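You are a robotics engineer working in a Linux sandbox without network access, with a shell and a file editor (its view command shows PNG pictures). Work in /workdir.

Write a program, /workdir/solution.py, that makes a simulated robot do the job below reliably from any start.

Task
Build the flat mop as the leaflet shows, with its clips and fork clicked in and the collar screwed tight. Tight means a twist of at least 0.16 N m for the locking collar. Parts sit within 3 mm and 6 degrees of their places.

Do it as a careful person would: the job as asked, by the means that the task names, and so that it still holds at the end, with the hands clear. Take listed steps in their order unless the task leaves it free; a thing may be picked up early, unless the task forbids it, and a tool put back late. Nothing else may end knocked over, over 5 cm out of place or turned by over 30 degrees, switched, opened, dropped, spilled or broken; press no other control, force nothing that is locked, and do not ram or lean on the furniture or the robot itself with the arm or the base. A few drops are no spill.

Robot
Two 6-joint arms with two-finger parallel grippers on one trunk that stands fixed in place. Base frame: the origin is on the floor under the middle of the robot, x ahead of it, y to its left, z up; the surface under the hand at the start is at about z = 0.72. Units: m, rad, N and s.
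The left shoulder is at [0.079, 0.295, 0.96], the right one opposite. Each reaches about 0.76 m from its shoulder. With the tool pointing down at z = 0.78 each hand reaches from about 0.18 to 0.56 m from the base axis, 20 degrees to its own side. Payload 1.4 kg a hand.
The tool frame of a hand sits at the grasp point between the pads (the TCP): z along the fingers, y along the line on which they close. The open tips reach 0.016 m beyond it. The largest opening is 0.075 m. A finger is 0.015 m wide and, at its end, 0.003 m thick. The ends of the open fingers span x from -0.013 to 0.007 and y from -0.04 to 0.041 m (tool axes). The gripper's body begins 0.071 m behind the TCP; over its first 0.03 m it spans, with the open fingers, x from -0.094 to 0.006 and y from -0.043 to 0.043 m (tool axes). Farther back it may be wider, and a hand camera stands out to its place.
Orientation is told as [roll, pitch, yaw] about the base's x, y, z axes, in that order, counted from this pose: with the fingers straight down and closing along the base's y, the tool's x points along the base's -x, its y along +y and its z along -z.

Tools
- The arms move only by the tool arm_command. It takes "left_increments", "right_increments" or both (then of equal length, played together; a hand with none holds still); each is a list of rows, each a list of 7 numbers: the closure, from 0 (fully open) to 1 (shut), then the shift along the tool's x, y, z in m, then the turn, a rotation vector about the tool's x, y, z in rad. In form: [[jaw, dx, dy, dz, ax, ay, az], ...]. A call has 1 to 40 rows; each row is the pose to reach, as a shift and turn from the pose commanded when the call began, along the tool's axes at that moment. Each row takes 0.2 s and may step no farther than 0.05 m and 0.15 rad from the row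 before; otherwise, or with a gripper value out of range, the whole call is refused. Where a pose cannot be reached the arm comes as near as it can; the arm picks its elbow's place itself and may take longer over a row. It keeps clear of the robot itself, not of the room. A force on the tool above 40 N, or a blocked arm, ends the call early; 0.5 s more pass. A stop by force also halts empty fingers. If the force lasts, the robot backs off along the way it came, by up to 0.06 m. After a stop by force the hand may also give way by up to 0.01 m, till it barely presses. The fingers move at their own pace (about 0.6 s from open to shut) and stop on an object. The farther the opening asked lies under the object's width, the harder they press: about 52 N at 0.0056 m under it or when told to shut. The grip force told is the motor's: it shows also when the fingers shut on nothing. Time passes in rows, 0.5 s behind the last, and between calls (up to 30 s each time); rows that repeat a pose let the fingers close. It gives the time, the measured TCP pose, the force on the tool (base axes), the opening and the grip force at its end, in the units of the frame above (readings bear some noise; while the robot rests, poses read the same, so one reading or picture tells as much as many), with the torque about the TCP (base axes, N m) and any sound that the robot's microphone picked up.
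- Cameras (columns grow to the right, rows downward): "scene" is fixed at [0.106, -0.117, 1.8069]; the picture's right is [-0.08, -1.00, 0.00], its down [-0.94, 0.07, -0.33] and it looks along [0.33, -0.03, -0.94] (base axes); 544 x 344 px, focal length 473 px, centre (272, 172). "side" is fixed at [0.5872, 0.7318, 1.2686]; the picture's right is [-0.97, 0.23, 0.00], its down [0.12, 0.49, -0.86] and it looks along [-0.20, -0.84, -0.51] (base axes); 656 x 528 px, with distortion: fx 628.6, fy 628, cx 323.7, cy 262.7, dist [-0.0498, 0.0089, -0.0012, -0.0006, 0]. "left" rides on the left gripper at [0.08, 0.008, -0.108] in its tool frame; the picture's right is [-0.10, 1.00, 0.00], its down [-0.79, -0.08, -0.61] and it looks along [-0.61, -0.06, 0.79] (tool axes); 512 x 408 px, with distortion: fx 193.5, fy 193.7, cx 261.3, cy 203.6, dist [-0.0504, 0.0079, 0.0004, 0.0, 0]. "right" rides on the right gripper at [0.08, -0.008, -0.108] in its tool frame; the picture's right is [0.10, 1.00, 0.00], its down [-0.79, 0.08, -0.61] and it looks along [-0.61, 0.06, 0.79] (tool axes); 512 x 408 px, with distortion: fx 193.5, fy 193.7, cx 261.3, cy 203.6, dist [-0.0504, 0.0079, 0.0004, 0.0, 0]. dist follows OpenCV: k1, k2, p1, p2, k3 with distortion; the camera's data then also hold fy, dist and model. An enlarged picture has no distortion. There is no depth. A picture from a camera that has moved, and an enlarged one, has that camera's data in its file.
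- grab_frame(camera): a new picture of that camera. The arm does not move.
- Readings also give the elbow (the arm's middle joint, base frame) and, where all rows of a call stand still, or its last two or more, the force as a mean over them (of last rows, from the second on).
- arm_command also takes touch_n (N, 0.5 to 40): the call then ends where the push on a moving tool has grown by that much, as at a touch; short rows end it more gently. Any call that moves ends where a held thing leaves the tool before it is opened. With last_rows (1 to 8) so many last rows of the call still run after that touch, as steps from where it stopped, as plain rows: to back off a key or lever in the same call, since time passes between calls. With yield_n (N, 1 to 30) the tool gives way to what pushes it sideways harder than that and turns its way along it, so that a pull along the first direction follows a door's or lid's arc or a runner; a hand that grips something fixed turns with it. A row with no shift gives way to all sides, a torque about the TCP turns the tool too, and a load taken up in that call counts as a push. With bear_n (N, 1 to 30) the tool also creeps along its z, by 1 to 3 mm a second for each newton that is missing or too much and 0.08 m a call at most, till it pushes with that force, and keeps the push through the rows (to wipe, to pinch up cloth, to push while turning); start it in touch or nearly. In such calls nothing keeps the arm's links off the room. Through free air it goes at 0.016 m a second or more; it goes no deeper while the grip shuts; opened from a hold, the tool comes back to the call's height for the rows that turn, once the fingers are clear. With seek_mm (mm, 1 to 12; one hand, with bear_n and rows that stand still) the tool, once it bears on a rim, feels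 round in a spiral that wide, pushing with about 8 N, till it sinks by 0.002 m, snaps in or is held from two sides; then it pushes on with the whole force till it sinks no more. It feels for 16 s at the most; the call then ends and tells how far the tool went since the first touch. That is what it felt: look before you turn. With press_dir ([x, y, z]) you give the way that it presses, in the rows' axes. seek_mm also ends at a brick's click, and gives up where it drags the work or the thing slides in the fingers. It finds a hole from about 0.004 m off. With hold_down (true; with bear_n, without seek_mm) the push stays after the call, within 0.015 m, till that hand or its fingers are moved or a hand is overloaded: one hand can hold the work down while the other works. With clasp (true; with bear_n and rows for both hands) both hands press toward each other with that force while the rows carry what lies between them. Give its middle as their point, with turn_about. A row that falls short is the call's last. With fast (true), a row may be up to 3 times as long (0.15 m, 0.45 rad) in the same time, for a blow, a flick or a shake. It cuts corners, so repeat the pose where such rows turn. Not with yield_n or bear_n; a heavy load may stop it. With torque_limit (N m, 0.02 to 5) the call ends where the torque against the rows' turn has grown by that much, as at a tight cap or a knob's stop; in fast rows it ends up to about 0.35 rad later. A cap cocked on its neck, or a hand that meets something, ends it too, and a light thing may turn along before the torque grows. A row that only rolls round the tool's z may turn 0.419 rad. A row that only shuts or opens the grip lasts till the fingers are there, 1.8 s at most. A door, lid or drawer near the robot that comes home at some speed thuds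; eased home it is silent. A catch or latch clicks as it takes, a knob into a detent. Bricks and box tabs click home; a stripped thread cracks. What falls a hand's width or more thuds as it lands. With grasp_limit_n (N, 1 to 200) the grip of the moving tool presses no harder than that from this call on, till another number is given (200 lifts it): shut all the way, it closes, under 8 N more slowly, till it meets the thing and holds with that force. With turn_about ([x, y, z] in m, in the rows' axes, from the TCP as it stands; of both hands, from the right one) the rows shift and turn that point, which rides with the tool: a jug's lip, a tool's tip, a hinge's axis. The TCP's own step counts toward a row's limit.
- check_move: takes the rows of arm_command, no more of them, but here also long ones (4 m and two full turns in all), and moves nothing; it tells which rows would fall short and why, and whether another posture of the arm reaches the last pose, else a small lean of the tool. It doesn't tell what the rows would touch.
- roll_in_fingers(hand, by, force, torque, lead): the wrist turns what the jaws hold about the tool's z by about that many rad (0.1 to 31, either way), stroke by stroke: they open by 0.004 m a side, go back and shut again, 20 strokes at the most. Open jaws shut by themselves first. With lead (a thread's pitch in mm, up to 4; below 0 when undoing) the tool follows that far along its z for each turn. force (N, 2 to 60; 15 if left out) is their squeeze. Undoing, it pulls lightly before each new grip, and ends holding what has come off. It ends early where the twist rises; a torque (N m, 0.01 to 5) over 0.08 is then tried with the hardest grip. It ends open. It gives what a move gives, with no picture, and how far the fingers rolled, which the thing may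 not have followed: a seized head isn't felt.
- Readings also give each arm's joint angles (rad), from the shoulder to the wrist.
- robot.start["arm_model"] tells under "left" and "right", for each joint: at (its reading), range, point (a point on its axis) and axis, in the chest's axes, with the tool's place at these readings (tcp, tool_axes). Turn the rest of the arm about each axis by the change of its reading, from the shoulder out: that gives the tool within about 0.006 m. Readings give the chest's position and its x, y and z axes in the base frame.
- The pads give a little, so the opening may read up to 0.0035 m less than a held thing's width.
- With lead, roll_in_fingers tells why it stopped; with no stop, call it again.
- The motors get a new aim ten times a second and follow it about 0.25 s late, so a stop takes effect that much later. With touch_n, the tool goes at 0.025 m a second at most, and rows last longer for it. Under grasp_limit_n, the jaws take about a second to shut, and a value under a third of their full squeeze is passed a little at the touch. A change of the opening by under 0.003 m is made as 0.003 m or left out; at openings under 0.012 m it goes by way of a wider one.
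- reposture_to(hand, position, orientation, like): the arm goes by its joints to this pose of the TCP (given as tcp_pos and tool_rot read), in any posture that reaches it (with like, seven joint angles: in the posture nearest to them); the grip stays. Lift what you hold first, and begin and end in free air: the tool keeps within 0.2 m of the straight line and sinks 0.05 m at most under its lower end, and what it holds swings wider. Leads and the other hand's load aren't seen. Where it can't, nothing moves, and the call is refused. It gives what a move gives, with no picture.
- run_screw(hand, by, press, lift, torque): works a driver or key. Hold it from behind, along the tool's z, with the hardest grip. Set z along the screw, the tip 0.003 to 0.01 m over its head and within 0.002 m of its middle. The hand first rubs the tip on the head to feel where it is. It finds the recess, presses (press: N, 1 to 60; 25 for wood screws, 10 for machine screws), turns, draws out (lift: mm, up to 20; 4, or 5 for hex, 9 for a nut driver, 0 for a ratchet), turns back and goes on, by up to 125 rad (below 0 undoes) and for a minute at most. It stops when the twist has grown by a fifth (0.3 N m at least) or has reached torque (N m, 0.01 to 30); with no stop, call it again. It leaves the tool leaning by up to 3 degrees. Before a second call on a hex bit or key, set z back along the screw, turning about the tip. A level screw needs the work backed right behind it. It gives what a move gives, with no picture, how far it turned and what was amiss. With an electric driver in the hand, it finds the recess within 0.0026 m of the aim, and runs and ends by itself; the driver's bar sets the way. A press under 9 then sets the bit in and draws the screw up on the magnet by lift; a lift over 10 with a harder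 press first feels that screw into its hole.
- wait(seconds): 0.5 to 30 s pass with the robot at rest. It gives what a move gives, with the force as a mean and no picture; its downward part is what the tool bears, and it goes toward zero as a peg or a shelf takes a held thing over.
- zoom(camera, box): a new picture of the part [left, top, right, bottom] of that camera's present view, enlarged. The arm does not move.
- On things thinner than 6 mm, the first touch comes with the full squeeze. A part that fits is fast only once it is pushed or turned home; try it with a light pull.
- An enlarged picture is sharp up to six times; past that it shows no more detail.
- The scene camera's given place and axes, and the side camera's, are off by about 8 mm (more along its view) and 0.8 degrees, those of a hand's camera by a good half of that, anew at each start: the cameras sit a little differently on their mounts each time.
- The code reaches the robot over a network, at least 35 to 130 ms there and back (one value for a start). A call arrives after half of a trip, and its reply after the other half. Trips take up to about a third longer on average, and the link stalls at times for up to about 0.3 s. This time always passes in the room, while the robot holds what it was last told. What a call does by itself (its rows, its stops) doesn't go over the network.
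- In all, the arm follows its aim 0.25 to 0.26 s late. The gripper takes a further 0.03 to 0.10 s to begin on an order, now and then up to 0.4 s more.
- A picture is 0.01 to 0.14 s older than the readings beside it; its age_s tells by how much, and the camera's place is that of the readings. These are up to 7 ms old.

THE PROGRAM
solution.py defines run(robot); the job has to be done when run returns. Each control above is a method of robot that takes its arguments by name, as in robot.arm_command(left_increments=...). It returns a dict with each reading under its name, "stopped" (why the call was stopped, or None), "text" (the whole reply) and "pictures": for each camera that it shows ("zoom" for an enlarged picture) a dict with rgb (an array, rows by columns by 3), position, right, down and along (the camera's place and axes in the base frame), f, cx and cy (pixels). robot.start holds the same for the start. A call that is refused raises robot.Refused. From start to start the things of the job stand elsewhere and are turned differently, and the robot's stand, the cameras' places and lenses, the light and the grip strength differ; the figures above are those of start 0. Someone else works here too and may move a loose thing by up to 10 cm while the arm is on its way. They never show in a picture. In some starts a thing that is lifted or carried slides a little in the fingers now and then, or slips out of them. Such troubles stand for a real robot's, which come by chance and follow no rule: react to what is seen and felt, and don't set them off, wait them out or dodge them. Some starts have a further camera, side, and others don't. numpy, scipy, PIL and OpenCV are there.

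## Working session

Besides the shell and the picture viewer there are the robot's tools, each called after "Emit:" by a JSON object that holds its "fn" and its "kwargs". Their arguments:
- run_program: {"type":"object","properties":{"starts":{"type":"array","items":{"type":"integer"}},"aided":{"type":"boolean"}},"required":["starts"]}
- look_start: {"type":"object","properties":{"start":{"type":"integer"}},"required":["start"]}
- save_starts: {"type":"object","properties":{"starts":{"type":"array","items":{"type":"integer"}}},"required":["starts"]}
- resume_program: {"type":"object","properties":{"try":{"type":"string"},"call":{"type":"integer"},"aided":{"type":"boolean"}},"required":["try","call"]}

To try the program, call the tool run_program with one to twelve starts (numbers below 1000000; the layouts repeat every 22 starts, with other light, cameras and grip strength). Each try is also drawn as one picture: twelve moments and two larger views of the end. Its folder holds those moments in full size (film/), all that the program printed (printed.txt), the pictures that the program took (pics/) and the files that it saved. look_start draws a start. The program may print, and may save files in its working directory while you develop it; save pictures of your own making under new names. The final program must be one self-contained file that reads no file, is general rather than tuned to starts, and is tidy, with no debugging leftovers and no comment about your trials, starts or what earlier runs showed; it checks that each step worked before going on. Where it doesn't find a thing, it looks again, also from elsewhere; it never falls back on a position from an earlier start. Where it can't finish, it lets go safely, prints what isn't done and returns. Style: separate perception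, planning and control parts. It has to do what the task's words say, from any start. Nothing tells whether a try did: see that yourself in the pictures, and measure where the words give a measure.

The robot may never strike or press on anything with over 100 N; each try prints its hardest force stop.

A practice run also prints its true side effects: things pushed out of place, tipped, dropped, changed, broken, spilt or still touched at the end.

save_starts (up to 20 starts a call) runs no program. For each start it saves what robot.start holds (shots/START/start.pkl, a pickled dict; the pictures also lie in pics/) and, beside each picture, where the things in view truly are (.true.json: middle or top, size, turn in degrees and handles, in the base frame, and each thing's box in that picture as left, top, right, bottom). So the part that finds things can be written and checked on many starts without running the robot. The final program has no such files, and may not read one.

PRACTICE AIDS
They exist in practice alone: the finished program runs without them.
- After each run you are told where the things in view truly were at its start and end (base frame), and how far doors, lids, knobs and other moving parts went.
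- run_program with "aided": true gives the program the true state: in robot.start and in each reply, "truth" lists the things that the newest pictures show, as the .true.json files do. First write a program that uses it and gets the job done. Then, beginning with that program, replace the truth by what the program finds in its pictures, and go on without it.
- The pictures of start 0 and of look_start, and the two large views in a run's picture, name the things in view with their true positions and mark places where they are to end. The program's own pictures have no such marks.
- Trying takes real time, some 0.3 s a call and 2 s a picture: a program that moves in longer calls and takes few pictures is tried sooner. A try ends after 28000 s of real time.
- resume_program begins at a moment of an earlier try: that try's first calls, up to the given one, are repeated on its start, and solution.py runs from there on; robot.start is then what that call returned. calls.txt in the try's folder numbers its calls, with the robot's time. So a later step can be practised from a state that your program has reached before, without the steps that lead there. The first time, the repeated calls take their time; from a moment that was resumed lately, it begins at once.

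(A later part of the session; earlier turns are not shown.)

```bash
cd /workdir && sed -n 2650,2892p solution.py
```

```text
        """If the fork has been heard to come loose, presses it back in through the socket."""
        for _ in range(2):
            if not self.link.latched:
                self.press(STEP_OF[SOCKET], SOCKET_SEAT)


# =============================================================================
# Control: screwing the collar tight
# =============================================================================

SCREW_PRESS, MOST_TURNS = 5.0, 6
USUAL_FRICTION, TWIST_RISING, TWIST_ENOUGH, TWIST_AIM = 0.1, 0.09, 0.185, 0.215


class Screwing:
    """Strokes of one hand round the tube. The first is made in the air, to learn what the aims must lead by.

    The torque read during the free strokes is the joints' friction; what comes on top of it is the collar's twist.
    """

    def __init__(self, worker):
        self.worker, self.world = worker, worker.world
        self.collar = COLLAR_SEAT @ shift(5 * MM * Z)
        hand, self.orbit = plan_orbit(self.world, self.world.plate @ self.collar)
        self.arm, self.leads, self.friction = worker.arms[hand], [], []
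        self.approach = None

    def sight(self):
        """The tool's poses along the stroke, after a look at the plate."""
        self.world.calibration.loosen_plate(2 * MM)
        return sight_plate(self.worker.cameras, self.world, self.arm.hand, 0.01) @ self.collar @ self.orbit

    def rehearse(self):
        arm, tools = self.arm, self.world.plate @ self.collar @ self.orbit
        self.worker.park(other_hand(arm.hand))
        arm.open_to(COLLAR_WIDTH + FINGER_GAP + 8 * MM)
        self.worker.go(arm.hand, tools[0] @ shift(-0.04 * Z))
        tools = self.sight()
        arm.slide(tools[0], 0.006)
        self.approach = Approach(arm, tools[0], tools[1, :3, 3] - tools[0, :3, 3])
        self.approach.settle(tools[0], 1 * MM)
        self.leads = [self.approach.leads[-1]]
        for tool in tools[1:]:
            aim = arm.posture(tool) + np.mean(self.leads[-2:], axis=0)
            arm.play([forward(arm.hand, aim)] * 3)
            self.leads.append(aim - arm.posture())
        sight_plate(self.worker.cameras, self.world, arm.hand, 0.01)
        self.turn_back(tools)

    def turn_back(self, tools):
        self.arm.follow([self.arm.posture(tool) for tool in (*tools[::-4], tools[0])])

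    def stroke(self):
        """Grips the collar, turns it as far as the hand can and lets it go; gives its twist if it has got tight."""
        arm, link, tools = self.arm, self.worker.link, self.sight()
        self.approach.settle(tools[0], 0.8 * MM)
        centre, marks = apply(tools[0], PADS), np.arange(len(tools))
        aims = np.array([q + lead + give(arm.hand, q, centre, -SCREW_PRESS * Z)
                         for q, lead in zip(map(arm.posture, tools), self.leads)])
        friction = np.mean(self.friction or [np.full(len(marks), USUAL_FRICTION)], axis=0)
        friction = np.convolve(np.pad(friction, 2, "edge"), np.ones(5) / 5, "valid")
        torques, twists, at = [], [0.0], 0.0
        try:
            arm.open_to(0)
            if abs(arm.width + 1.5 * MM - COLLAR_WIDTH) > 3 * MM:
                raise Trouble("the fingers missed the collar")
            self.refasten()
            arm.follow([aims[0]], 0.3)
            latched = link.latched
            while at < marks[-1] - 0.01 and np.mean(twists[-3:]) < TWIST_AIM and link.latched >= latched:
                at = min(at + (1 / 3 if max(twists[-2:]) > TWIST_RISING or at < 0.9 else 1), marks[-1])
                arm.play([forward(arm.hand, [np.interp(at, marks, column) for column in aims.T])] * 4)
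                arm.lead = self.leads[round(at)]
                lever = np.cross(arm.tool[:3, 3] - centre, arm.read("wrist_force"))
                torques.append((at, arm.read("torque")[2] + lever[2]))
                twists.append(torques[-1][1] - np.interp(at, marks, friction))
            twist = max(twists[-3:]) if link.latched < latched else np.mean(twists[-3:])
            self.refasten()
        finally:
            arm.relax()
            arm.open_to(COLLAR_WIDTH + FINGER_GAP)
        if not self.friction or max(np.convolve(twists, np.ones(3) / 3)) < TWIST_RISING:
            self.friction.append(np.interp(marks, *np.transpose(torques)))
        self.turn_back(tools[:int(at) + 1])
        return twist if twist >= TWIST_ENOUGH else None

    def refasten(self):
        """If the fork has been heard to come loose, presses it back in through the gripped collar."""
        if not self.worker.link.latched:
            self.arm.relax()
            self.worker.bear(self.arm, PADS, (8, 14, 18, 22))

    def run(self):
        """Turns the collar till it is tight."""
        self.rehearse()
        try:
            for _ in range(int(MOST_TURNS * 60 / (len(self.orbit) - 1)) + 1):
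                twist = self.stroke()
                if twist:
                    print(f"The collar has taken a twist of {twist:.2f} N m.")
                    return
            raise Trouble("the collar does not get tight")
        finally:
            self.arm.slide(self.arm.tool @ shift(-0.045 * Z), 0.006)


# =============================================================================
# Control: the whole job
# =============================================================================

MOST_TROUBLES = 10
MISHAPS = Trouble, ValueError, LookupError


class Builder(Fitter):
    """Works through the leaflet's steps, and takes up again what went wrong."""

    def __init__(self, robot):
        super().__init__(robot)
        self.awake = self.tight = self.done = False

    def missing(self):
        """The kinds of the parts that should lie loose."""
        kinds = [step.kind for step in STEPS[len(self.world.built):]]
        if self.load:
            kinds.remove(self.load.kind)
        return kinds

    @staticmethod
    def purpose(step, kind, T):
        """The step, if a part that lies so is to be taken for it. A socket that has fallen is first stood up."""
        return step if kind is step.kind and (kind is not SOCKET or T[2, 2] > 0.9) else None

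    def choose(self, step):
        """The visit that takes the next part for a step, or else one that is in its way; and that part."""
        world = self.world
        things = sorted((thing for thing in world.loose if thing.kind is step.kind), key=lambda thing: -thing.score)
        if not things:
            raise Trouble(f"no {step.kind.name} is in sight")
        fallen = step.kind is not FORK and things[0].pose[2, 2] < 0.7
        for closely, thing in itertools.product((False, True)[int(fallen):], things):
            if closely:
                self.examine(thing)
            if self.purpose(step, SOCKET, thing.pose):
                self.orient(thing)
            with suppress(Trouble):
                return plan_pick(world, self.purpose(step, thing.kind, thing.pose), thing), thing
        other = plan_clearing(world, self.purpose(step, things[0].kind, things[0].pose), things[0])
        return plan_pick(world, None, other), other

    def bring(self, step):
        """Brings a part to its seat, with as many new grips as that needs."""
        for _ in range(12):
            if self.load is None and not self.pick(*self.choose(step)):
                continue
            visit = plan_place(self.world, self.purpose(step, self.load.kind, self.load.lay), self.load)
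            if visit.station.seat is not None:
                self.insert(step, visit)
                return self.secure(visit.hand)
            self.put_down(visit)
        raise Trouble(f"the {step.kind.name} does not get to its seat")

    def proceed(self):
        """Does the next thing that is due."""
        if not self.awake:
            self.wake()
            self.awake = True
            self.survey(self.missing())
        elif self.last and not self.last.secured:
            self.secure()
        elif len(self.world.built) < len(STEPS):
            self.bring(STEPS[len(self.world.built)])
        elif not self.tight:
            Screwing(self).run()
            self.tight = True
        else:
            self.review()
            self.park(*HANDS)
            self.done = True
            print("Done." if self.link.latched else "Not done: click the fork in")

    def review(self):
        """Makes sure that the collar has gone down its thread, and makes good what screwing it has worked loose."""
        off = self.inspect(STEP_OF[COLLAR], COLLAR_SEAT)
        if off is None or off[2, 3] > 3.5 * MM:
            self.tight = False
            raise Trouble("the collar is not down")
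        self.refasten()
        self.dress_pin()

    def recover(self):
        """Looks at everything anew. A part that gives trouble twice is put down, to be taken afresh.

        If that is the pin, the socket may be at fault and is fitted anew.
        """
        if not self.holds():
            self.load = None
        if not self.awake:
            return
        self.survey(self.missing(), fallen=True)
        if self.last and self.last.step.kind is SOCKET:
            self.last.secured = False
        if self.load:
            self.load.troubles += 1
            kind = self.load.kind
            if self.load.troubles > 1 and kind is not TUBE:
                self.put_down(plan_place(self.world, None, self.load))
                if kind is PIN and self.world.built[-1][0] is SOCKET:
                    self.unfit(STEP_OF[SOCKET], np.eye(4))

    def build(self):
        troubles, troubled = [], False
        while not self.done:
            try:
                if troubled:
                    self.recover()
                troubled = False
                self.proceed()
            except MISHAPS as trouble:
                print(f"Trouble: {trouble}.")
                troubled = True
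                troubles.append(len(self.world.built))
                if troubles.count(troubles[-1]) >= MOST_TROUBLES:
                    return self.give_up()

    def give_up(self):
        """Puts down what a hand holds, parks the arms and tells what is not done."""
        for anywhere in (True, True, False):
            with suppress(*MISHAPS):
                if self.holds():
                    load = self.load
                    back = Visit(load.hand, Station(load.lay, 0.06 * Z), load.lay, load.grasp)
                    self.put_down(plan_place(self.world, None, load) if anywhere else back)
        for hand in HANDS:
            with suppress(*MISHAPS):
                self.park(hand)
        fitted = len(self.world.built) - bool(self.last and not self.last.secured)
        left = [f"fit the {step.kind.name}" for step in STEPS[fitted:]]
        print("Not done:", ", ".join(left + ["tighten the collar"] * (not self.tight) + ["set the pin square"]))


def run(robot):
    Builder(robot).build()
```

Emit:
{"fn": "run_program", "kwargs": {"starts": [132,133,134,135,136,137,138,139,140,141,142,143]}}

```text
start 132: the program ran to its end; ended at 1353 s after 865 calls; force stops 0; side effects: none; picture: runs/082_start132/film.png
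truly, at the start (base frame, m): mop plate middle [0.462, -0.093, 0.729], turned -89.0 degrees; handle socket middle [0.645, -0.103, 0.759], turned 95.0 degrees; pivot pin middle [0.448, 0.175, 0.728], turned 70.0 degrees; handle tube middle [0.508, -0.328, 0.834], turned -101.0 degrees; cloth clip middle [0.404, 0.083, 0.73], turned 164.0 degrees; cloth clip middle [0.634, -0.046, 0.73], turned 58.0 degrees; cloth clip middle [0.571, 0.071, 0.73], turned -161.0 degrees; cloth clip middle [0.392, 0.264, 0.73], turned -153.0 degrees; swivel fork middle [0.547, 0.167, 0.736], turned -36.0 degrees; locking collar middle [0.511, -0.432, 0.733], turned 143.0 degrees; brown card box lid flap middle [0.533, 0.325, 0.721], turned to 0.0 degrees (shut 90.0, open 0.0); brown card box right lid wing middle [0.432, 0.421, 0.721], turned to 0.0 degrees (shut 90.0, open 0.0); handle stand middle [0.508, -0.328, 0.745], turned -101.0 degrees; brown card box lid middle [0.533, 0.424, 0.721], turned to 0.0 degrees (shut 90.0, open 0.0); brown card box right back ear middle [0.422, 0.528, 0.721], turned to 0.0 degrees (shut 90.0, open 0.0); brown card box left lid wing middle [0.634, 0.421, 0.721], turned to 0.0 degrees (shut 90.0, open 0.0)
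truly, at the end (base frame, m): mop plate middle [0.461, -0.092, 0.729], turned -89.0 degrees; handle socket middle [0.461, -0.092, 0.783], turned 88.0 degrees; pivot pin middle [0.461, -0.103, 0.762], turned -89.0 degrees; handle tube middle [0.461, -0.092, 0.888], turned -70.0 degrees; cloth clip middle [0.437, 0.003, 0.739], turned 29.0 degrees; cloth clip middle [0.439, -0.187, 0.739], turned 176.0 degrees; cloth clip middle [0.483, 0.004, 0.739], turned 137.0 degrees; cloth clip middle [0.485, -0.186, 0.739], turned -24.0 degrees; swivel fork middle [0.461, -0.092, 0.751], turned 91.0 degrees; locking collar middle [0.461, -0.092, 0.817], turned -156.0 degrees; brown card box right lid wing middle [0.432, 0.421, 0.721], turned to 0.0 degrees (shut 90.0, open 0.0); brown card box right back ear middle [0.422, 0.528, 0.721], turned to 0.0 degrees (shut 90.0, open 0.0); handle stand middle [0.507, -0.328, 0.745], turned -101.0 degrees; brown card box lid flap middle [0.533, 0.325, 0.721], turned to 0.0 degrees (shut 90.0, open 0.0); brown card box lid middle [0.533, 0.424, 0.721], turned to 0.0 degrees (shut 90.0, open 0.0); brown card box right side middle [0.422, 0.637, 0.721], turned to 0.0 degrees (shut 90.0, open 0.0)
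truly, parts that move: brown card box lid flap turns from 90 (shut) to 0 (open) degrees: 0 at the start, 0 to 0 on the way, 0 at the end; brown card box right lid wing turns from 90 (shut) to 0 (open) degrees: 0 at the start, 0 to 0 on the way, 0 at the end; brown card box lid turns from 90 (shut) to 0 (open) degrees: 0 at the start, 0 to 0 on the way, 0 at the end; brown card box right back ear turns from 90 (shut) to 0 (open) degrees: 0 at the start, 0 to 0 on the way, 0 at the end; brown card box left lid wing turns from 90 (shut) to 0 (open) degrees: 0 at the start, 0 to 0 on the way, 0 at the end; brown card box right side turns from 90 (shut) to 0 (open) degrees: 0 at the start, 0 to 0 on the way, 0 at the end; brown card box back wall turns from 90 (shut) to 0 (open) degrees: -0 at the start, -0 to -0 on the way, -0 at the end; brown card box left back ear turns from 90 (shut) to 0 (open) degrees: 0 at the start, 0 to 0 on the way, 0 at the end
The clip has clicked in.
The clip has clicked in.
The clip has clicked in.
The clip has clicked in.
The fork has clicked in.
The socket is on.
The pin is on.
The tube is on.
The collar is on.
The collar has taken a twist of 0.23 N m.
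Done.

start 133: the program ran to its end; ended at 1575 s after 910 calls; force stops 0; side effects: none; picture: runs/082_start133/film.png
truly, at the start (base frame, m): mop plate middle [0.397, 0.024, 0.729], turned 4.0 degrees; handle socket middle [0.461, -0.096, 0.759], turned -173.0 degrees; pivot pin middle [0.461, -0.404, 0.728], turned -160.0 degrees; handle tube middle [0.426, -0.32, 0.834], turned -110.0 degrees; cloth clip middle [0.517, -0.094, 0.73], turned -105.0 degrees; cloth clip middle [0.4, 0.238, 0.73], turned 35.0 degrees; cloth clip middle [0.58, -0.03, 0.73], turned 121.0 degrees; cloth clip middle [0.587, -0.136, 0.73], turned 141.0 degrees; swivel fork middle [0.578, 0.166, 0.736], turned 140.0 degrees; locking collar middle [0.562, -0.285, 0.733], turned -62.0 degrees; handle stand middle [0.426, -0.32, 0.745], turned -110.0 degrees; brown card box lid flap middle [0.533, 0.325, 0.721], turned to 0.0 degrees (shut 90.0, open 0.0); brown card box right lid wing middle [0.432, 0.421, 0.721], turned to 0.0 degrees (shut 90.0, open 0.0); brown card box lid middle [0.533, 0.424, 0.721], turned to 0.0 degrees (shut 90.0, open 0.0)
truly, at the end (base frame, m): mop plate middle [0.397, 0.025, 0.729], turned 3.0 degrees; handle socket middle [0.397, 0.025, 0.783], turned -180.0 degrees; pivot pin middle [0.409, 0.025, 0.762], turned 3.0 degrees; handle tube middle [0.397, 0.024, 0.888], turned 157.0 degrees; cloth clip middle [0.301, 0.042, 0.739], turned -35.0 degrees; cloth clip middle [0.304, -0.004, 0.739], turned -87.0 degrees; cloth clip middle [0.491, 0.053, 0.739], turned 34.0 degrees; cloth clip middle [0.493, 0.007, 0.739], turned 144.0 degrees; swivel fork middle [0.397, 0.025, 0.751], turned 3.0 degrees; locking collar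 middle [0.397, 0.025, 0.817], turned -81.0 degrees; handle stand middle [0.426, -0.32, 0.745], turned -110.0 degrees; brown card box right lid wing middle [0.432, 0.421, 0.721], turned to 0.0 degrees (shut 90.0, open 0.0); brown card box right back ear middle [0.422, 0.528, 0.721], turned to 0.0 degrees (shut 90.0, open 0.0); brown card box lid flap middle [0.533, 0.325, 0.721], turned to 0.0 degrees (shut 90.0, open 0.0); brown card box lid middle [0.533, 0.424, 0.721], turned to 0.0 degrees (shut 90.0, open 0.0); brown card box right side middle [0.422, 0.637, 0.721], turned to 0.0 degrees (shut 90.0, open 0.0)
truly, parts that move: brown card box lid flap turns from 90 (shut) to 0 (open) degrees: 0 at the start, 0 to 0 on the way, 0 at the end; brown card box right lid wing turns from 90 (shut) to 0 (open) degrees: 0 at the start, 0 to 0 on the way, 0 at the end; brown card box lid turns from 90 (shut) to 0 (open) degrees: 0 at the start, 0 to 0 on the way, 0 at the end; brown card box right back ear turns from 90 (shut) to 0 (open) degrees: 0 at the start, 0 to 0 on the way, 0 at the end; brown card box right side turns from 90 (shut) to 0 (open) degrees: 0 at the start, 0 to 0 on the way, 0 at the end; brown card box left lid wing turns from 90 (shut) to 0 (open) degrees: 0 at the start, 0 to 0 on the way, 0 at the end; brown card box back wall turns from 90 (shut) to 0 (open) degrees: -0 at the start, -0 to -0 on the way, -0 at the end
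The clip has clicked in.
The clip has clicked in.
The clip has clicked in.
Trouble: the clip is not where it was.
The clip has clicked in.
The fork has clicked in.
Trouble: the socket is not where it was.
Trouble: the socket is not where it was.
The socket is on.
The pin is on.
The tube is on.
The collar is on.
The collar has taken a twist of 0.20 N m.
Done.

start 134: the program ran to its end; ended at 1643 s after 954 calls; force stops 0; side effects: none; picture: runs/082_start134/film.png
truly, at the start (base frame, m): mop plate middle [0.344, -0.077, 0.729], turned 164.0 degrees; handle socket middle [0.305, -0.205, 0.759], turned -100.0 degrees; pivot pin middle [0.41, 0.112, 0.728], turned -94.0 degrees; handle tube middle [0.563, -0.331, 0.834], turned -55.0 degrees; cloth clip middle [0.443, 0.187, 0.73], turned 107.0 degrees; cloth clip middle [0.54, -0.062, 0.73], turned -99.0 degrees; cloth clip middle [0.506, 0.059, 0.73], turned -36.0 degrees; cloth clip middle [0.643, 0.147, 0.73], turned -79.0 degrees; swivel fork middle [0.727, 0.165, 0.736], turned 65.0 degrees; locking collar middle [0.342, -0.33, 0.733], turned -22.0 degrees; brown card box right lid wing middle [0.432, 0.421, 0.721], turned to 0.0 degrees (shut 90.0, open 0.0); brown card box lid flap middle [0.533, 0.325, 0.721], turned to 0.0 degrees (shut 90.0, open 0.0); brown card box lid middle [0.533, 0.424, 0.721], turned to 0.0 degrees (shut 90.0, open 0.0); handle stand middle [0.563, -0.331, 0.745], turned -55.0 degrees; brown card box right back ear middle [0.422, 0.528, 0.721], turned to 0.0 degrees (shut 90.0, open 0.0)
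truly, at the end (base frame, m): mop plate middle [0.344, -0.078, 0.729], turned 163.0 degrees; handle socket middle [0.344, -0.078, 0.783], turned -19.0 degrees; pivot pin middle [0.355, -0.081, 0.762], turned -16.0 degrees; handle tube middle [0.344, -0.078, 0.888], turned -23.0 degrees; cloth clip middle [0.247, -0.072, 0.739], turned -3.0 degrees; cloth clip middle [0.26, -0.028, 0.739], turned 104.0 degrees; cloth clip middle [0.429, -0.127, 0.739], turned 113.0 degrees; cloth clip middle [0.442, -0.083, 0.739], turned -97.0 degrees; swivel fork middle [0.344, -0.078, 0.751], turned -16.0 degrees; locking collar middle [0.344, -0.078, 0.817], turned -110.0 degrees; brown card box right lid wing middle [0.432, 0.421, 0.721], turned to 0.0 degrees (shut 90.0, open 0.0); brown card box right back ear middle [0.422, 0.528, 0.721], turned to 0.0 degrees (shut 90.0, open 0.0); brown card box lid flap middle [0.533, 0.325, 0.721], turned to 0.0 degrees (shut 90.0, open 0.0); brown card box lid middle [0.533, 0.424, 0.721], turned to 0.0 degrees (shut 90.0, open 0.0); handle stand middle [0.563, -0.331, 0.745], turned -55.0 degrees; brown card box right side middle [0.422, 0.637, 0.721], turned to 0.0 degrees (shut 90.0, open 0.0)
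truly, parts that move: brown card box right lid wing turns from 90 (shut) to 0 (open) degrees: 0 at the start, 0 to 0 on the way, 0 at the end; brown card box lid flap turns from 90 (shut) to 0 (open) degrees: 0 at the start, 0 to 0 on the way, 0 at the end; brown card box lid turns from 90 (shut) to 0 (open) degrees: 0 at the start, 0 to 0 on the way, 0 at the end; brown card box right back ear turns from 90 (shut) to 0 (open) degrees: 0 at the start, 0 to 0 on the way, 0 at the end; brown card box left lid wing turns from 90 (shut) to 0 (open) degrees: 0 at the start, 0 to 0 on the way, 0 at the end; brown card box back wall turns from 90 (shut) to 0 (open) degrees: -0 at the start, -0 to -0 on the way, -0 at the end; brown card box left back ear turns from 90 (shut) to 0 (open) degrees: 0 at the start, 0 to 0 on the way, 0 at the end; brown card box right side turns from 90 (shut) to 0 (open) degrees: 0 at the start, 0 to 0 on the way, 0 at the end
The clip has clicked in.
The clip has clicked in.
The clip has clicked in.
The clip has clicked in.
The fork has clicked in.
The socket is on.
The pin is on.
The tube is on.
Trouble: the fingers missed the collar.
The collar is on.
The collar has taken a twist of 0.23 N m.
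Done.

start 135: the program ran to its end; ended at 1542 s after 936 calls; force stops 0; side effects: none; picture: runs/082_start135/film.png
truly, at the start (base frame, m): mop plate middle [0.403, -0.062, 0.729], turned 23.0 degrees; handle socket middle [0.653, -0.113, 0.759], turned -150.0 degrees; pivot pin middle [0.33, -0.218, 0.728], turned 58.0 degrees; handle tube middle [0.451, -0.297, 0.834], turned -61.0 degrees; cloth clip middle [0.364, 0.097, 0.73], turned 165.0 degrees; cloth clip middle [0.349, 0.241, 0.73], turned -179.0 degrees; cloth clip middle [0.501, 0.12, 0.73], turned 24.0 degrees; cloth clip middle [0.586, 0.044, 0.73], turned -141.0 degrees; swivel fork middle [0.517, 0.207, 0.736], turned -153.0 degrees; locking collar middle [0.637, -0.04, 0.733], turned -137.0 degrees; brown card box right lid wing middle [0.432, 0.471, 0.721], turned to 0.0 degrees (shut 90.0, open 0.0); handle stand middle [0.451, -0.297, 0.745], turned -61.0 degrees; brown card box right back ear middle [0.422, 0.578, 0.721], turned to 0.0 degrees (shut 90.0, open 0.0); brown card box right side middle [0.422, 0.687, 0.721], turned to 0.0 degrees (shut 90.0, open 0.0); brown card box lid middle [0.533, 0.474, 0.721], turned to 0.0 degrees (shut 90.0, open 0.0); brown card box lid flap middle [0.533, 0.375, 0.721], turned to 0.0 degrees (shut 90.0, open 0.0)
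truly, at the end (base frame, m): mop plate middle [0.4, -0.067, 0.729], turned 22.0 degrees; handle socket middle [0.4, -0.067, 0.783], turned -161.0 degrees; pivot pin middle [0.41, -0.063, 0.762], turned 22.0 degrees; handle tube middle [0.4, -0.067, 0.888], turned -3.0 degrees; cloth clip middle [0.321, -0.124, 0.739], turned -11.0 degrees; cloth clip middle [0.497, -0.052, 0.739], turned 95.0 degrees; cloth clip middle [0.479, -0.009, 0.739], turned -155.0 degrees; cloth clip middle [0.303, -0.082, 0.739], turned 108.0 degrees; swivel fork middle [0.4, -0.067, 0.751], turned -158.0 degrees; locking collar middle [0.4, -0.067, 0.817], turned 46.0 degrees; handle stand middle [0.451, -0.297, 0.745], turned -61.0 degrees; brown card box right lid wing middle [0.432, 0.471, 0.721], turned to 0.0 degrees (shut 90.0, open 0.0); brown card box right back ear middle [0.422, 0.578, 0.721], turned to 0.0 degrees (shut 90.0, open 0.0); brown card box lid flap middle [0.533, 0.375, 0.721], turned to 0.0 degrees (shut 90.0, open 0.0); brown card box lid middle [0.533, 0.474, 0.721], turned to 0.0 degrees (shut 90.0, open 0.0)
truly, parts that move: brown card box right lid wing turns from 90 (shut) to 0 (open) degrees: 0 at the start, 0 to 0 on the way, 0 at the end; brown card box right back ear turns from 90 (shut) to 0 (open) degrees: 0 at the start, 0 to 0 on the way, 0 at the end; brown card box right side turns from 90 (shut) to 0 (open) degrees: 0 at the start, 0 to 0 on the way, 0 at the end; brown card box lid turns from 90 (shut) to 0 (open) degrees: 0 at the start, 0 to 0 on the way, 0 at the end; brown card box lid flap turns from 90 (shut) to 0 (open) degrees: 0 at the start, 0 to 0 on the way, 0 at the end; brown card box left lid wing turns from 90 (shut) to 0 (open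) degrees: 0 at the start, 0 to 0 on the way, 0 at the end; brown card box back wall turns from 90 (shut) to 0 (open) degrees: -0 at the start, -0 to -0 on the way, -0 at the end
The clip has clicked in.
The clip has clicked in.
Trouble: the fingers missed the clip.
The clip has clicked in.
The clip has clicked in.
The fork has clicked in.
The socket is on.
The pin is on.
The tube is on.
The collar is on.
The collar has taken a twist of 0.22 N m.
Done.

start 136: the program ran to its end; ended at 1694 s after 1049 calls; force stops 0; side effects: none; picture: runs/082_start136/film.png
truly, at the start (base frame, m): mop plate middle [0.327, -0.039, 0.729], turned 84.0 degrees; handle socket middle [0.417, -0.226, 0.759], turned -175.0 degrees; pivot pin middle [0.534, -0.099, 0.728], turned -76.0 degrees; handle tube middle [0.57, -0.392, 0.834], turned -75.0 degrees; cloth clip middle [0.567, -0.214, 0.73], turned -41.0 degrees; cloth clip middle [0.364, 0.199, 0.73], turned 118.0 degrees; cloth clip middle [0.68, 0.001, 0.73], turned -25.0 degrees; cloth clip middle [0.599, -0.056, 0.73], turned 176.0 degrees; swivel fork middle [0.487, -0.194, 0.736], turned 62.0 degrees; locking collar middle [0.575, -0.298, 0.733], turned -55.0 degrees; handle stand middle [0.57, -0.392, 0.745], turned -75.0 degrees; brown card box lid flap middle [0.533, 0.275, 0.721], turned to 0.0 degrees (shut 90.0, open 0.0); brown card box right lid wing middle [0.432, 0.371, 0.721], turned to 0.0 degrees (shut 90.0, open 0.0)
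truly, at the end (base frame, m): mop plate middle [0.325, -0.041, 0.729], turned 84.0 degrees; handle socket middle [0.325, -0.041, 0.783], turned 81.0 degrees; pivot pin middle [0.327, -0.03, 0.762], turned 84.0 degrees; handle tube middle [0.325, -0.041, 0.888], turned 110.0 degrees; cloth clip middle [0.338, -0.138, 0.739], turned 91.0 degrees; cloth clip middle [0.292, -0.133, 0.739], turned 137.0 degrees; cloth clip middle [0.359, 0.051, 0.739], turned 47.0 degrees; cloth clip middle [0.313, 0.056, 0.739], turned -135.0 degrees; swivel fork middle [0.325, -0.041, 0.751], turned 84.0 degrees; locking collar middle [0.325, -0.041, 0.817], turned 90.0 degrees; brown card box right lid wing middle [0.432, 0.371, 0.721], turned to 0.0 degrees (shut 90.0, open 0.0); brown card box right back ear middle [0.422, 0.478, 0.721], turned to 0.0 degrees (shut 90.0, open 0.0); brown card box right side middle [0.422, 0.587, 0.721], turned to 0.0 degrees (shut 90.0, open 0.0); brown card box lid middle [0.533, 0.374, 0.721], turned to 0.0 degrees (shut 90.0, open 0.0); brown card box lid flap middle [0.533, 0.275, 0.721], turned to 0.0 degrees (shut 90.0, open 0.0); handle stand middle [0.566, -0.393, 0.745], turned -75.0 degrees
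truly, parts that move: brown card box lid flap turns from 90 (shut) to 0 (open) degrees: 0 at the start, 0 to 0 on the way, 0 at the end; brown card box right lid wing turns from 90 (shut) to 0 (open) degrees: 0 at the start, 0 to 0 on the way, 0 at the end; brown card box right back ear turns from 90 (shut) to 0 (open) degrees: 0 at the start, 0 to 0 on the way, 0 at the end; brown card box lid turns from 90 (shut) to 0 (open) degrees: 0 at the start, 0 to 0 on the way, 0 at the end; brown card box right side turns from 90 (shut) to 0 (open) degrees: 0 at the start, 0 to 0 on the way, 0 at the end; brown card box back wall turns from 90 (shut) to 0 (open) degrees: -0 at the start, -0 to -0 on the way, -0 at the end; brown card box left lid wing turns from 90 (shut) to 0 (open) degrees: 0 at the start, 0 to 0 on the way, 0 at the end; brown card box left back ear turns from 90 (shut) to 0 (open) degrees: 0 at the start, 0 to 0 on the way, 0 at the end
The clip has clicked in.
The clip has clicked in.
The clip has clicked in.
The clip has clicked in.
The fork has clicked in.
The socket is on.
The pin is on.
The tube is on.
The collar is on.
The collar has taken a twist of 0.24 N m.
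Done.

start 137: the program ran to its end; ended at 1997 s after 1179 calls; force stops 0; side effects: none; picture: runs/082_start137/film.png
truly, at the start (base frame, m): mop plate middle [0.41, -0.107, 0.729], turned -168.0 degrees; handle socket middle [0.645, -0.304, 0.759], turned -56.0 degrees; pivot pin middle [0.613, -0.089, 0.728], turned -143.0 degrees; handle tube middle [0.481, -0.281, 0.834], turned -56.0 degrees; cloth clip middle [0.5, 0.135, 0.73], turned -147.0 degrees; cloth clip middle [0.541, 0.057, 0.73], turned 12.0 degrees; cloth clip middle [0.621, 0.057, 0.73], turned -107.0 degrees; cloth clip middle [0.575, 0.197, 0.73], turned -5.0 degrees; swivel fork middle [0.367, 0.061, 0.736], turned 71.0 degrees; locking collar middle [0.305, -0.239, 0.733], turned -25.0 degrees; handle stand middle [0.481, -0.281, 0.745], turned -56.0 degrees; brown card box right lid wing middle [0.432, 0.471, 0.721], turned to 0.0 degrees (shut 90.0, open 0.0); brown card box right back ear middle [0.422, 0.578, 0.721], turned to 0.0 degrees (shut 90.0, open 0.0); brown card box lid middle [0.533, 0.474, 0.721], turned to 0.0 degrees (shut 90.0, open 0.0); brown card box right side middle [0.422, 0.687, 0.721], turned to 0.0 degrees (shut 90.0, open 0.0); brown card box lid flap middle [0.533, 0.375, 0.721], turned to 0.0 degrees (shut 90.0, open 0.0)
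truly, at the end (base frame, m): mop plate middle [0.409, -0.109, 0.729], turned -168.0 degrees; handle socket middle [0.409, -0.109, 0.783], turned 10.0 degrees; pivot pin middle [0.42, -0.106, 0.762], turned 13.0 degrees; handle tube middle [0.409, -0.109, 0.888], turned -12.0 degrees; cloth clip middle [0.311, -0.106, 0.739], turned -10.0 degrees; cloth clip middle [0.497, -0.067, 0.739], turned -24.0 degrees; cloth clip middle [0.321, -0.151, 0.739], turned 171.0 degrees; cloth clip middle [0.507, -0.112, 0.739], turned -102.0 degrees; swivel fork middle [0.409, -0.109, 0.751], turned 13.0 degrees; locking collar middle [0.409, -0.109, 0.817], turned 95.0 degrees; brown card box right lid wing middle [0.432, 0.471, 0.721], turned to 0.0 degrees (shut 90.0, open 0.0); handle stand middle [0.488, -0.281, 0.745], turned -55.0 degrees; brown card box right back ear middle [0.422, 0.578, 0.721], turned to 0.0 degrees (shut 90.0, open 0.0); brown card box lid flap middle [0.533, 0.375, 0.721], turned to 0.0 degrees (shut 90.0, open 0.0); brown card box lid middle [0.533, 0.474, 0.721], turned to 0.0 degrees (shut 90.0, open 0.0)
truly, parts that move: brown card box right lid wing turns from 90 (shut) to 0 (open) degrees: 0 at the start, 0 to 0 on the way, 0 at the end; brown card box right back ear turns from 90 (shut) to 0 (open) degrees: 0 at the start, 0 to 0 on the way, 0 at the end; brown card box lid turns from 90 (shut) to 0 (open) degrees: 0 at the start, 0 to 0 on the way, 0 at the end; brown card box right side turns from 90 (shut) to 0 (open) degrees: 0 at the start, 0 to 0 on the way, 0 at the end; brown card box lid flap turns from 90 (shut) to 0 (open) degrees: 0 at the start, 0 to 0 on the way, 0 at the end; brown card box left lid wing turns from 90 (shut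) to 0 (open) degrees: 0 at the start, 0 to 0 on the way, 0 at the end; brown card box back wall turns from 90 (shut) to 0 (open) degrees: -0 at the start, -0 to -0 on the way, -0 at the end
The clip has clicked in.
The clip has clicked in.
The clip has clicked in.
The clip has clicked in.
The fork has clicked in.
The socket is on.
The pin is on.
The tube is on.
Trouble: the collar does not get to its seat.
The collar is on.
The collar has taken a twist of 0.24 N m.
Done.

start 138: the program ran to its end; ended at 1322 s after 830 calls; force stops 0; side effects: none; picture: runs/082_start138/film.png
truly, at the start (base frame, m): mop plate middle [0.381, -0.115, 0.729], turned 94.0 degrees; handle socket middle [0.628, -0.184, 0.759], turned 112.0 degrees; pivot pin middle [0.631, -0.264, 0.728], turned 134.0 degrees; handle tube middle [0.573, -0.366, 0.834], turned -100.0 degrees; cloth clip middle [0.566, 0.207, 0.73], turned 59.0 degrees; cloth clip middle [0.406, 0.22, 0.73], turned -93.0 degrees; cloth clip middle [0.542, 0.095, 0.73], turned 176.0 degrees; cloth clip middle [0.479, -0.163, 0.73], turned -109.0 degrees; swivel fork middle [0.373, 0.114, 0.736], turned 57.0 degrees; locking collar middle [0.404, -0.406, 0.733], turned 50.0 degrees; brown card box lid flap middle [0.533, 0.275, 0.721], turned to 0.0 degrees (shut 90.0, open 0.0); brown card box right lid wing middle [0.432, 0.371, 0.721], turned to 0.0 degrees (shut 90.0, open 0.0); brown card box lid middle [0.533, 0.374, 0.721], turned to 0.0 degrees (shut 90.0, open 0.0); brown card box right back ear middle [0.422, 0.478, 0.721], turned to 0.0 degrees (shut 90.0, open 0.0); handle stand middle [0.573, -0.366, 0.745], turned -100.0 degrees; brown card box left lid wing middle [0.634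, 0.371, 0.721], turned to 0.0 degrees (shut 90.0, open 0.0)
truly, at the end (base frame, m): mop plate middle [0.378, -0.113, 0.729], turned 92.0 degrees; handle socket middle [0.378, -0.113, 0.783], turned 89.0 degrees; pivot pin middle [0.379, -0.124, 0.762], turned -88.0 degrees; handle tube middle [0.378, -0.113, 0.888], turned -76.0 degrees; cloth clip middle [0.398, -0.017, 0.739], turned -172.0 degrees; cloth clip middle [0.358, -0.208, 0.739], turned -88.0 degrees; cloth clip middle [0.352, -0.019, 0.738], turned 176.0 degrees; cloth clip middle [0.404, -0.207, 0.739], turned -63.0 degrees; swivel fork middle [0.378, -0.113, 0.751], turned 92.0 degrees; locking collar middle [0.378, -0.113, 0.817], turned 151.0 degrees; brown card box right lid wing middle [0.432, 0.371, 0.721], turned to 0.0 degrees (shut 90.0, open 0.0); brown card box right back ear middle [0.422, 0.478, 0.721], turned to 0.0 degrees (shut 90.0, open 0.0); brown card box right side middle [0.422, 0.587, 0.721], turned to 0.0 degrees (shut 90.0, open 0.0); brown card box lid middle [0.533, 0.374, 0.721], turned to 0.0 degrees (shut 90.0, open 0.0); brown card box lid flap middle [0.533, 0.275, 0.721], turned to 0.0 degrees (shut 90.0, open 0.0); handle stand middle [0.571, -0.367, 0.745], turned -100.0 degrees
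truly, parts that move: brown card box lid flap turns from 90 (shut) to 0 (open) degrees: 0 at the start, 0 to 0 on the way, 0 at the end; brown card box right lid wing turns from 90 (shut) to 0 (open) degrees: 0 at the start, 0 to 0 on the way, 0 at the end; brown card box lid turns from 90 (shut) to 0 (open) degrees: 0 at the start, 0 to 0 on the way, 0 at the end; brown card box right back ear turns from 90 (shut) to 0 (open) degrees: 0 at the start, 0 to 0 on the way, 0 at the end; brown card box left lid wing turns from 90 (shut) to 0 (open) degrees: 0 at the start, 0 to 0 on the way, 0 at the end; brown card box right side turns from 90 (shut) to 0 (open) degrees: 0 at the start, 0 to 0 on the way, 0 at the end; brown card box back wall turns from 90 (shut) to 0 (open) degrees: -0 at the start, -0 to -0 on the way, -0 at the end; brown card box left back ear turns from 90 (shut) to 0 (open) degrees: 0 at the start, 0 to 0 on the way, 0 at the end
The clip has clicked in.
The clip has clicked in.
The clip has clicked in.
The clip has clicked in.
The fork has clicked in.
The socket is on.
The pin is on.
The tube is on.
The collar is on.
The collar has taken a twist of 0.22 N m.
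Done.

start 139: the program ran to its end; ended at 1431 s after 843 calls; force stops 0; side effects: none; picture: runs/082_start139/film.png
truly, at the start (base frame, m): mop plate middle [0.409, -0.045, 0.729], turned 0.0 degrees; handle socket middle [0.421, -0.249, 0.759], turned -46.0 degrees; pivot pin middle [0.436, -0.326, 0.728], turned 151.0 degrees; handle tube middle [0.575, -0.222, 0.834], turned -80.0 degrees; cloth clip middle [0.392, 0.312, 0.73], turned 156.0 degrees; cloth clip middle [0.629, 0.0, 0.73], turned 110.0 degrees; cloth clip middle [0.495, 0.203, 0.73], turned -143.0 degrees; cloth clip middle [0.546, 0.108, 0.73], turned 71.0 degrees; swivel fork middle [0.356, 0.185, 0.736], turned 109.0 degrees; locking collar middle [0.477, -0.187, 0.733], turned 83.0 degrees; handle stand middle [0.575, -0.222, 0.745], turned -80.0 degrees
truly, at the end (base frame, m): mop plate middle [0.408, -0.042, 0.729], turned 0.0 degrees; handle socket middle [0.409, -0.042, 0.783], turned 176.0 degrees; pivot pin middle [0.42, -0.042, 0.762], turned -1.0 degrees; handle tube middle [0.408, -0.042, 0.888], turned -47.0 degrees; cloth clip middle [0.503, -0.066, 0.739], turned -173.0 degrees; cloth clip middle [0.313, -0.019, 0.739], turned 174.0 degrees; cloth clip middle [0.313, -0.065, 0.739], turned 101.0 degrees; cloth clip middle [0.503, -0.02, 0.739], turned 54.0 degrees; swivel fork middle [0.409, -0.042, 0.751], turned -1.0 degrees; locking collar middle [0.409, -0.042, 0.817], turned 132.0 degrees; brown card box right lid wing middle [0.482, 0.521, 0.721], turned to 0.0 degrees (shut 90.0, open 0.0)
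truly, parts that move: brown card box right lid wing turns from 90 (shut) to 0 (open) degrees: 0 at the start, 0 to 0 on the way, 0 at the end; brown card box lid flap turns from 90 (shut) to 0 (open) degrees: 0 at the start, 0 to 0 on the way, 0 at the end; brown card box lid turns from 90 (shut) to 0 (open) degrees: 0 at the start, 0 to 0 on the way, 0 at the end; brown card box left lid wing turns from 90 (shut) to 0 (open) degrees: 0 at the start, 0 to 0 on the way, 0 at the end; brown card box right back ear turns from 90 (shut) to 0 (open) degrees: 0 at the start, 0 to 0 on the way, 0 at the end; brown card box back wall turns from 90 (shut) to 0 (open) degrees: -0 at the start, -0 to -0 on the way, -0 at the end
The clip has clicked in.
The clip has clicked in.
Trouble: the fingers missed the clip.
The clip has clicked in.
The clip has clicked in.
The fork has clicked in.
The socket is on.
The pin is on.
The tube is on.
The collar is on.
The collar has taken a twist of 0.22 N m.
Done.

start 140: the program ran to its end; ended at 1522 s after 932 calls; force stops 0; side effects: none; picture: runs/082_start140/film.png
truly, at the start (base frame, m): mop plate middle [0.458, -0.11, 0.729], turned -90.0 degrees; handle socket middle [0.581, 0.0, 0.759], turned -130.0 degrees; pivot pin middle [0.658, -0.214, 0.728], turned -69.0 degrees; handle tube middle [0.444, -0.36, 0.834], turned -91.0 degrees; cloth clip middle [0.45, 0.165, 0.73], turned -40.0 degrees; cloth clip middle [0.363, 0.098, 0.73], turned 134.0 degrees; cloth clip middle [0.436, 0.078, 0.73], turned 141.0 degrees; cloth clip middle [0.36, -0.254, 0.73], turned 141.0 degrees; swivel fork middle [0.651, 0.039, 0.736], turned -74.0 degrees; locking collar middle [0.574, -0.237, 0.733], turned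 83.0 degrees; handle stand middle [0.444, -0.36, 0.745], turned -91.0 degrees; brown card box right lid wing middle [0.432, 0.371, 0.721], turned to 0.0 degrees (shut 90.0, open 0.0); brown card box lid flap middle [0.533, 0.275, 0.721], turned to 0.0 degrees (shut 90.0, open 0.0); brown card box lid middle [0.533, 0.374, 0.721], turned to 0.0 degrees (shut 90.0, open 0.0); brown card box right back ear middle [0.422, 0.478, 0.721], turned to 0.0 degrees (shut 90.0, open 0.0)
truly, at the end (base frame, m): mop plate middle [0.457, -0.11, 0.729], turned -90.0 degrees; handle socket middle [0.457, -0.11, 0.783], turned -93.0 degrees; pivot pin middle [0.457, -0.121, 0.762], turned -90.0 degrees; handle tube middle [0.458, -0.11, 0.888], turned 132.0 degrees; cloth clip middle [0.479, -0.206, 0.739], turned -121.0 degrees; cloth clip middle [0.433, -0.205, 0.739], turned 153.0 degrees; cloth clip middle [0.481, -0.016, 0.739], turned -73.0 degrees; cloth clip middle [0.435, -0.015, 0.739], turned 78.0 degrees; swivel fork middle [0.457, -0.11, 0.751], turned 90.0 degrees; locking collar middle [0.457, -0.11, 0.817], turned 151.0 degrees; handle stand middle [0.444, -0.36, 0.745], turned -91.0 degrees; brown card box right lid wing middle [0.432, 0.371, 0.721], turned to 0.0 degrees (shut 90.0, open 0.0); brown card box right back ear middle [0.422, 0.478, 0.721], turned to 0.0 degrees (shut 90.0, open 0.0); brown card box right side middle [0.422, 0.587, 0.721], turned to 0.0 degrees (shut 90.0, open 0.0); brown card box lid middle [0.533, 0.374, 0.721], turned to 0.0 degrees (shut 90.0, open 0.0); brown card box lid flap middle [0.533, 0.275, 0.721], turned to 0.0 degrees (shut 90.0, open 0.0)
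truly, parts that move: brown card box right lid wing turns from 90 (shut) to 0 (open) degrees: 0 at the start, 0 to 0 on the way, 0 at the end; brown card box lid flap turns from 90 (shut) to 0 (open) degrees: 0 at the start, 0 to 0 on the way, 0 at the end; brown card box lid turns from 90 (shut) to 0 (open) degrees: 0 at the start, 0 to 0 on the way, 0 at the end; brown card box right back ear turns from 90 (shut) to 0 (open) degrees: 0 at the start, 0 to 0 on the way, 0 at the end; brown card box right side turns from 90 (shut) to 0 (open) degrees: 0 at the start, 0 to 0 on the way, 0 at the end; brown card box left lid wing turns from 90 (shut) to 0 (open) degrees: 0 at the start, 0 to 0 on the way, 0 at the end; brown card box back wall turns from 90 (shut) to 0 (open) degrees: -0 at the start, -0 to -0 on the way, -0 at the end; brown card box left back ear turns from 90 (shut) to 0 (open) degrees: 0 at the start, 0 to 0 on the way, 0 at the end
The clip has clicked in.
The clip has clicked in.
The clip has clicked in.
The clip has clicked in.
The fork has clicked in.
The socket is on.
The pin is on.
The tube is on.
The collar is on.
The collar has taken a twist of 0.24 N m.
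Done.

start 141: the program ran to its end; ended at 1330 s after 843 calls; force stops 0; side effects: none; picture: runs/082_start141/film.png
truly, at the start (base frame, m): mop plate middle [0.349, -0.416, 0.729], turned -74.0 degrees; handle socket middle [0.531, -0.322, 0.759], turned -126.0 degrees; pivot pin middle [0.479, -0.39, 0.728], turned -84.0 degrees; handle tube middle [0.537, -0.509, 0.834], turned -92.0 degrees; cloth clip middle [0.366, -0.18, 0.73], turned 17.0 degrees; cloth clip middle [0.54, -0.169, 0.73], turned 156.0 degrees; cloth clip middle [0.621, -0.262, 0.73], turned 28.0 degrees; cloth clip middle [0.349, -0.102, 0.73], turned 5.0 degrees; swivel fork middle [0.559, 0.054, 0.736], turned -9.0 degrees; locking collar middle [0.588, -0.41, 0.733], turned 11.0 degrees; handle stand middle [0.537, -0.509, 0.745], turned -92.0 degrees; brown card box lid flap middle [0.533, 0.175, 0.721], turned to 0.0 degrees (shut 90.0, open 0.0); brown card box right lid wing middle [0.432, 0.271, 0.721], turned to 0.0 degrees (shut 90.0, open 0.0)
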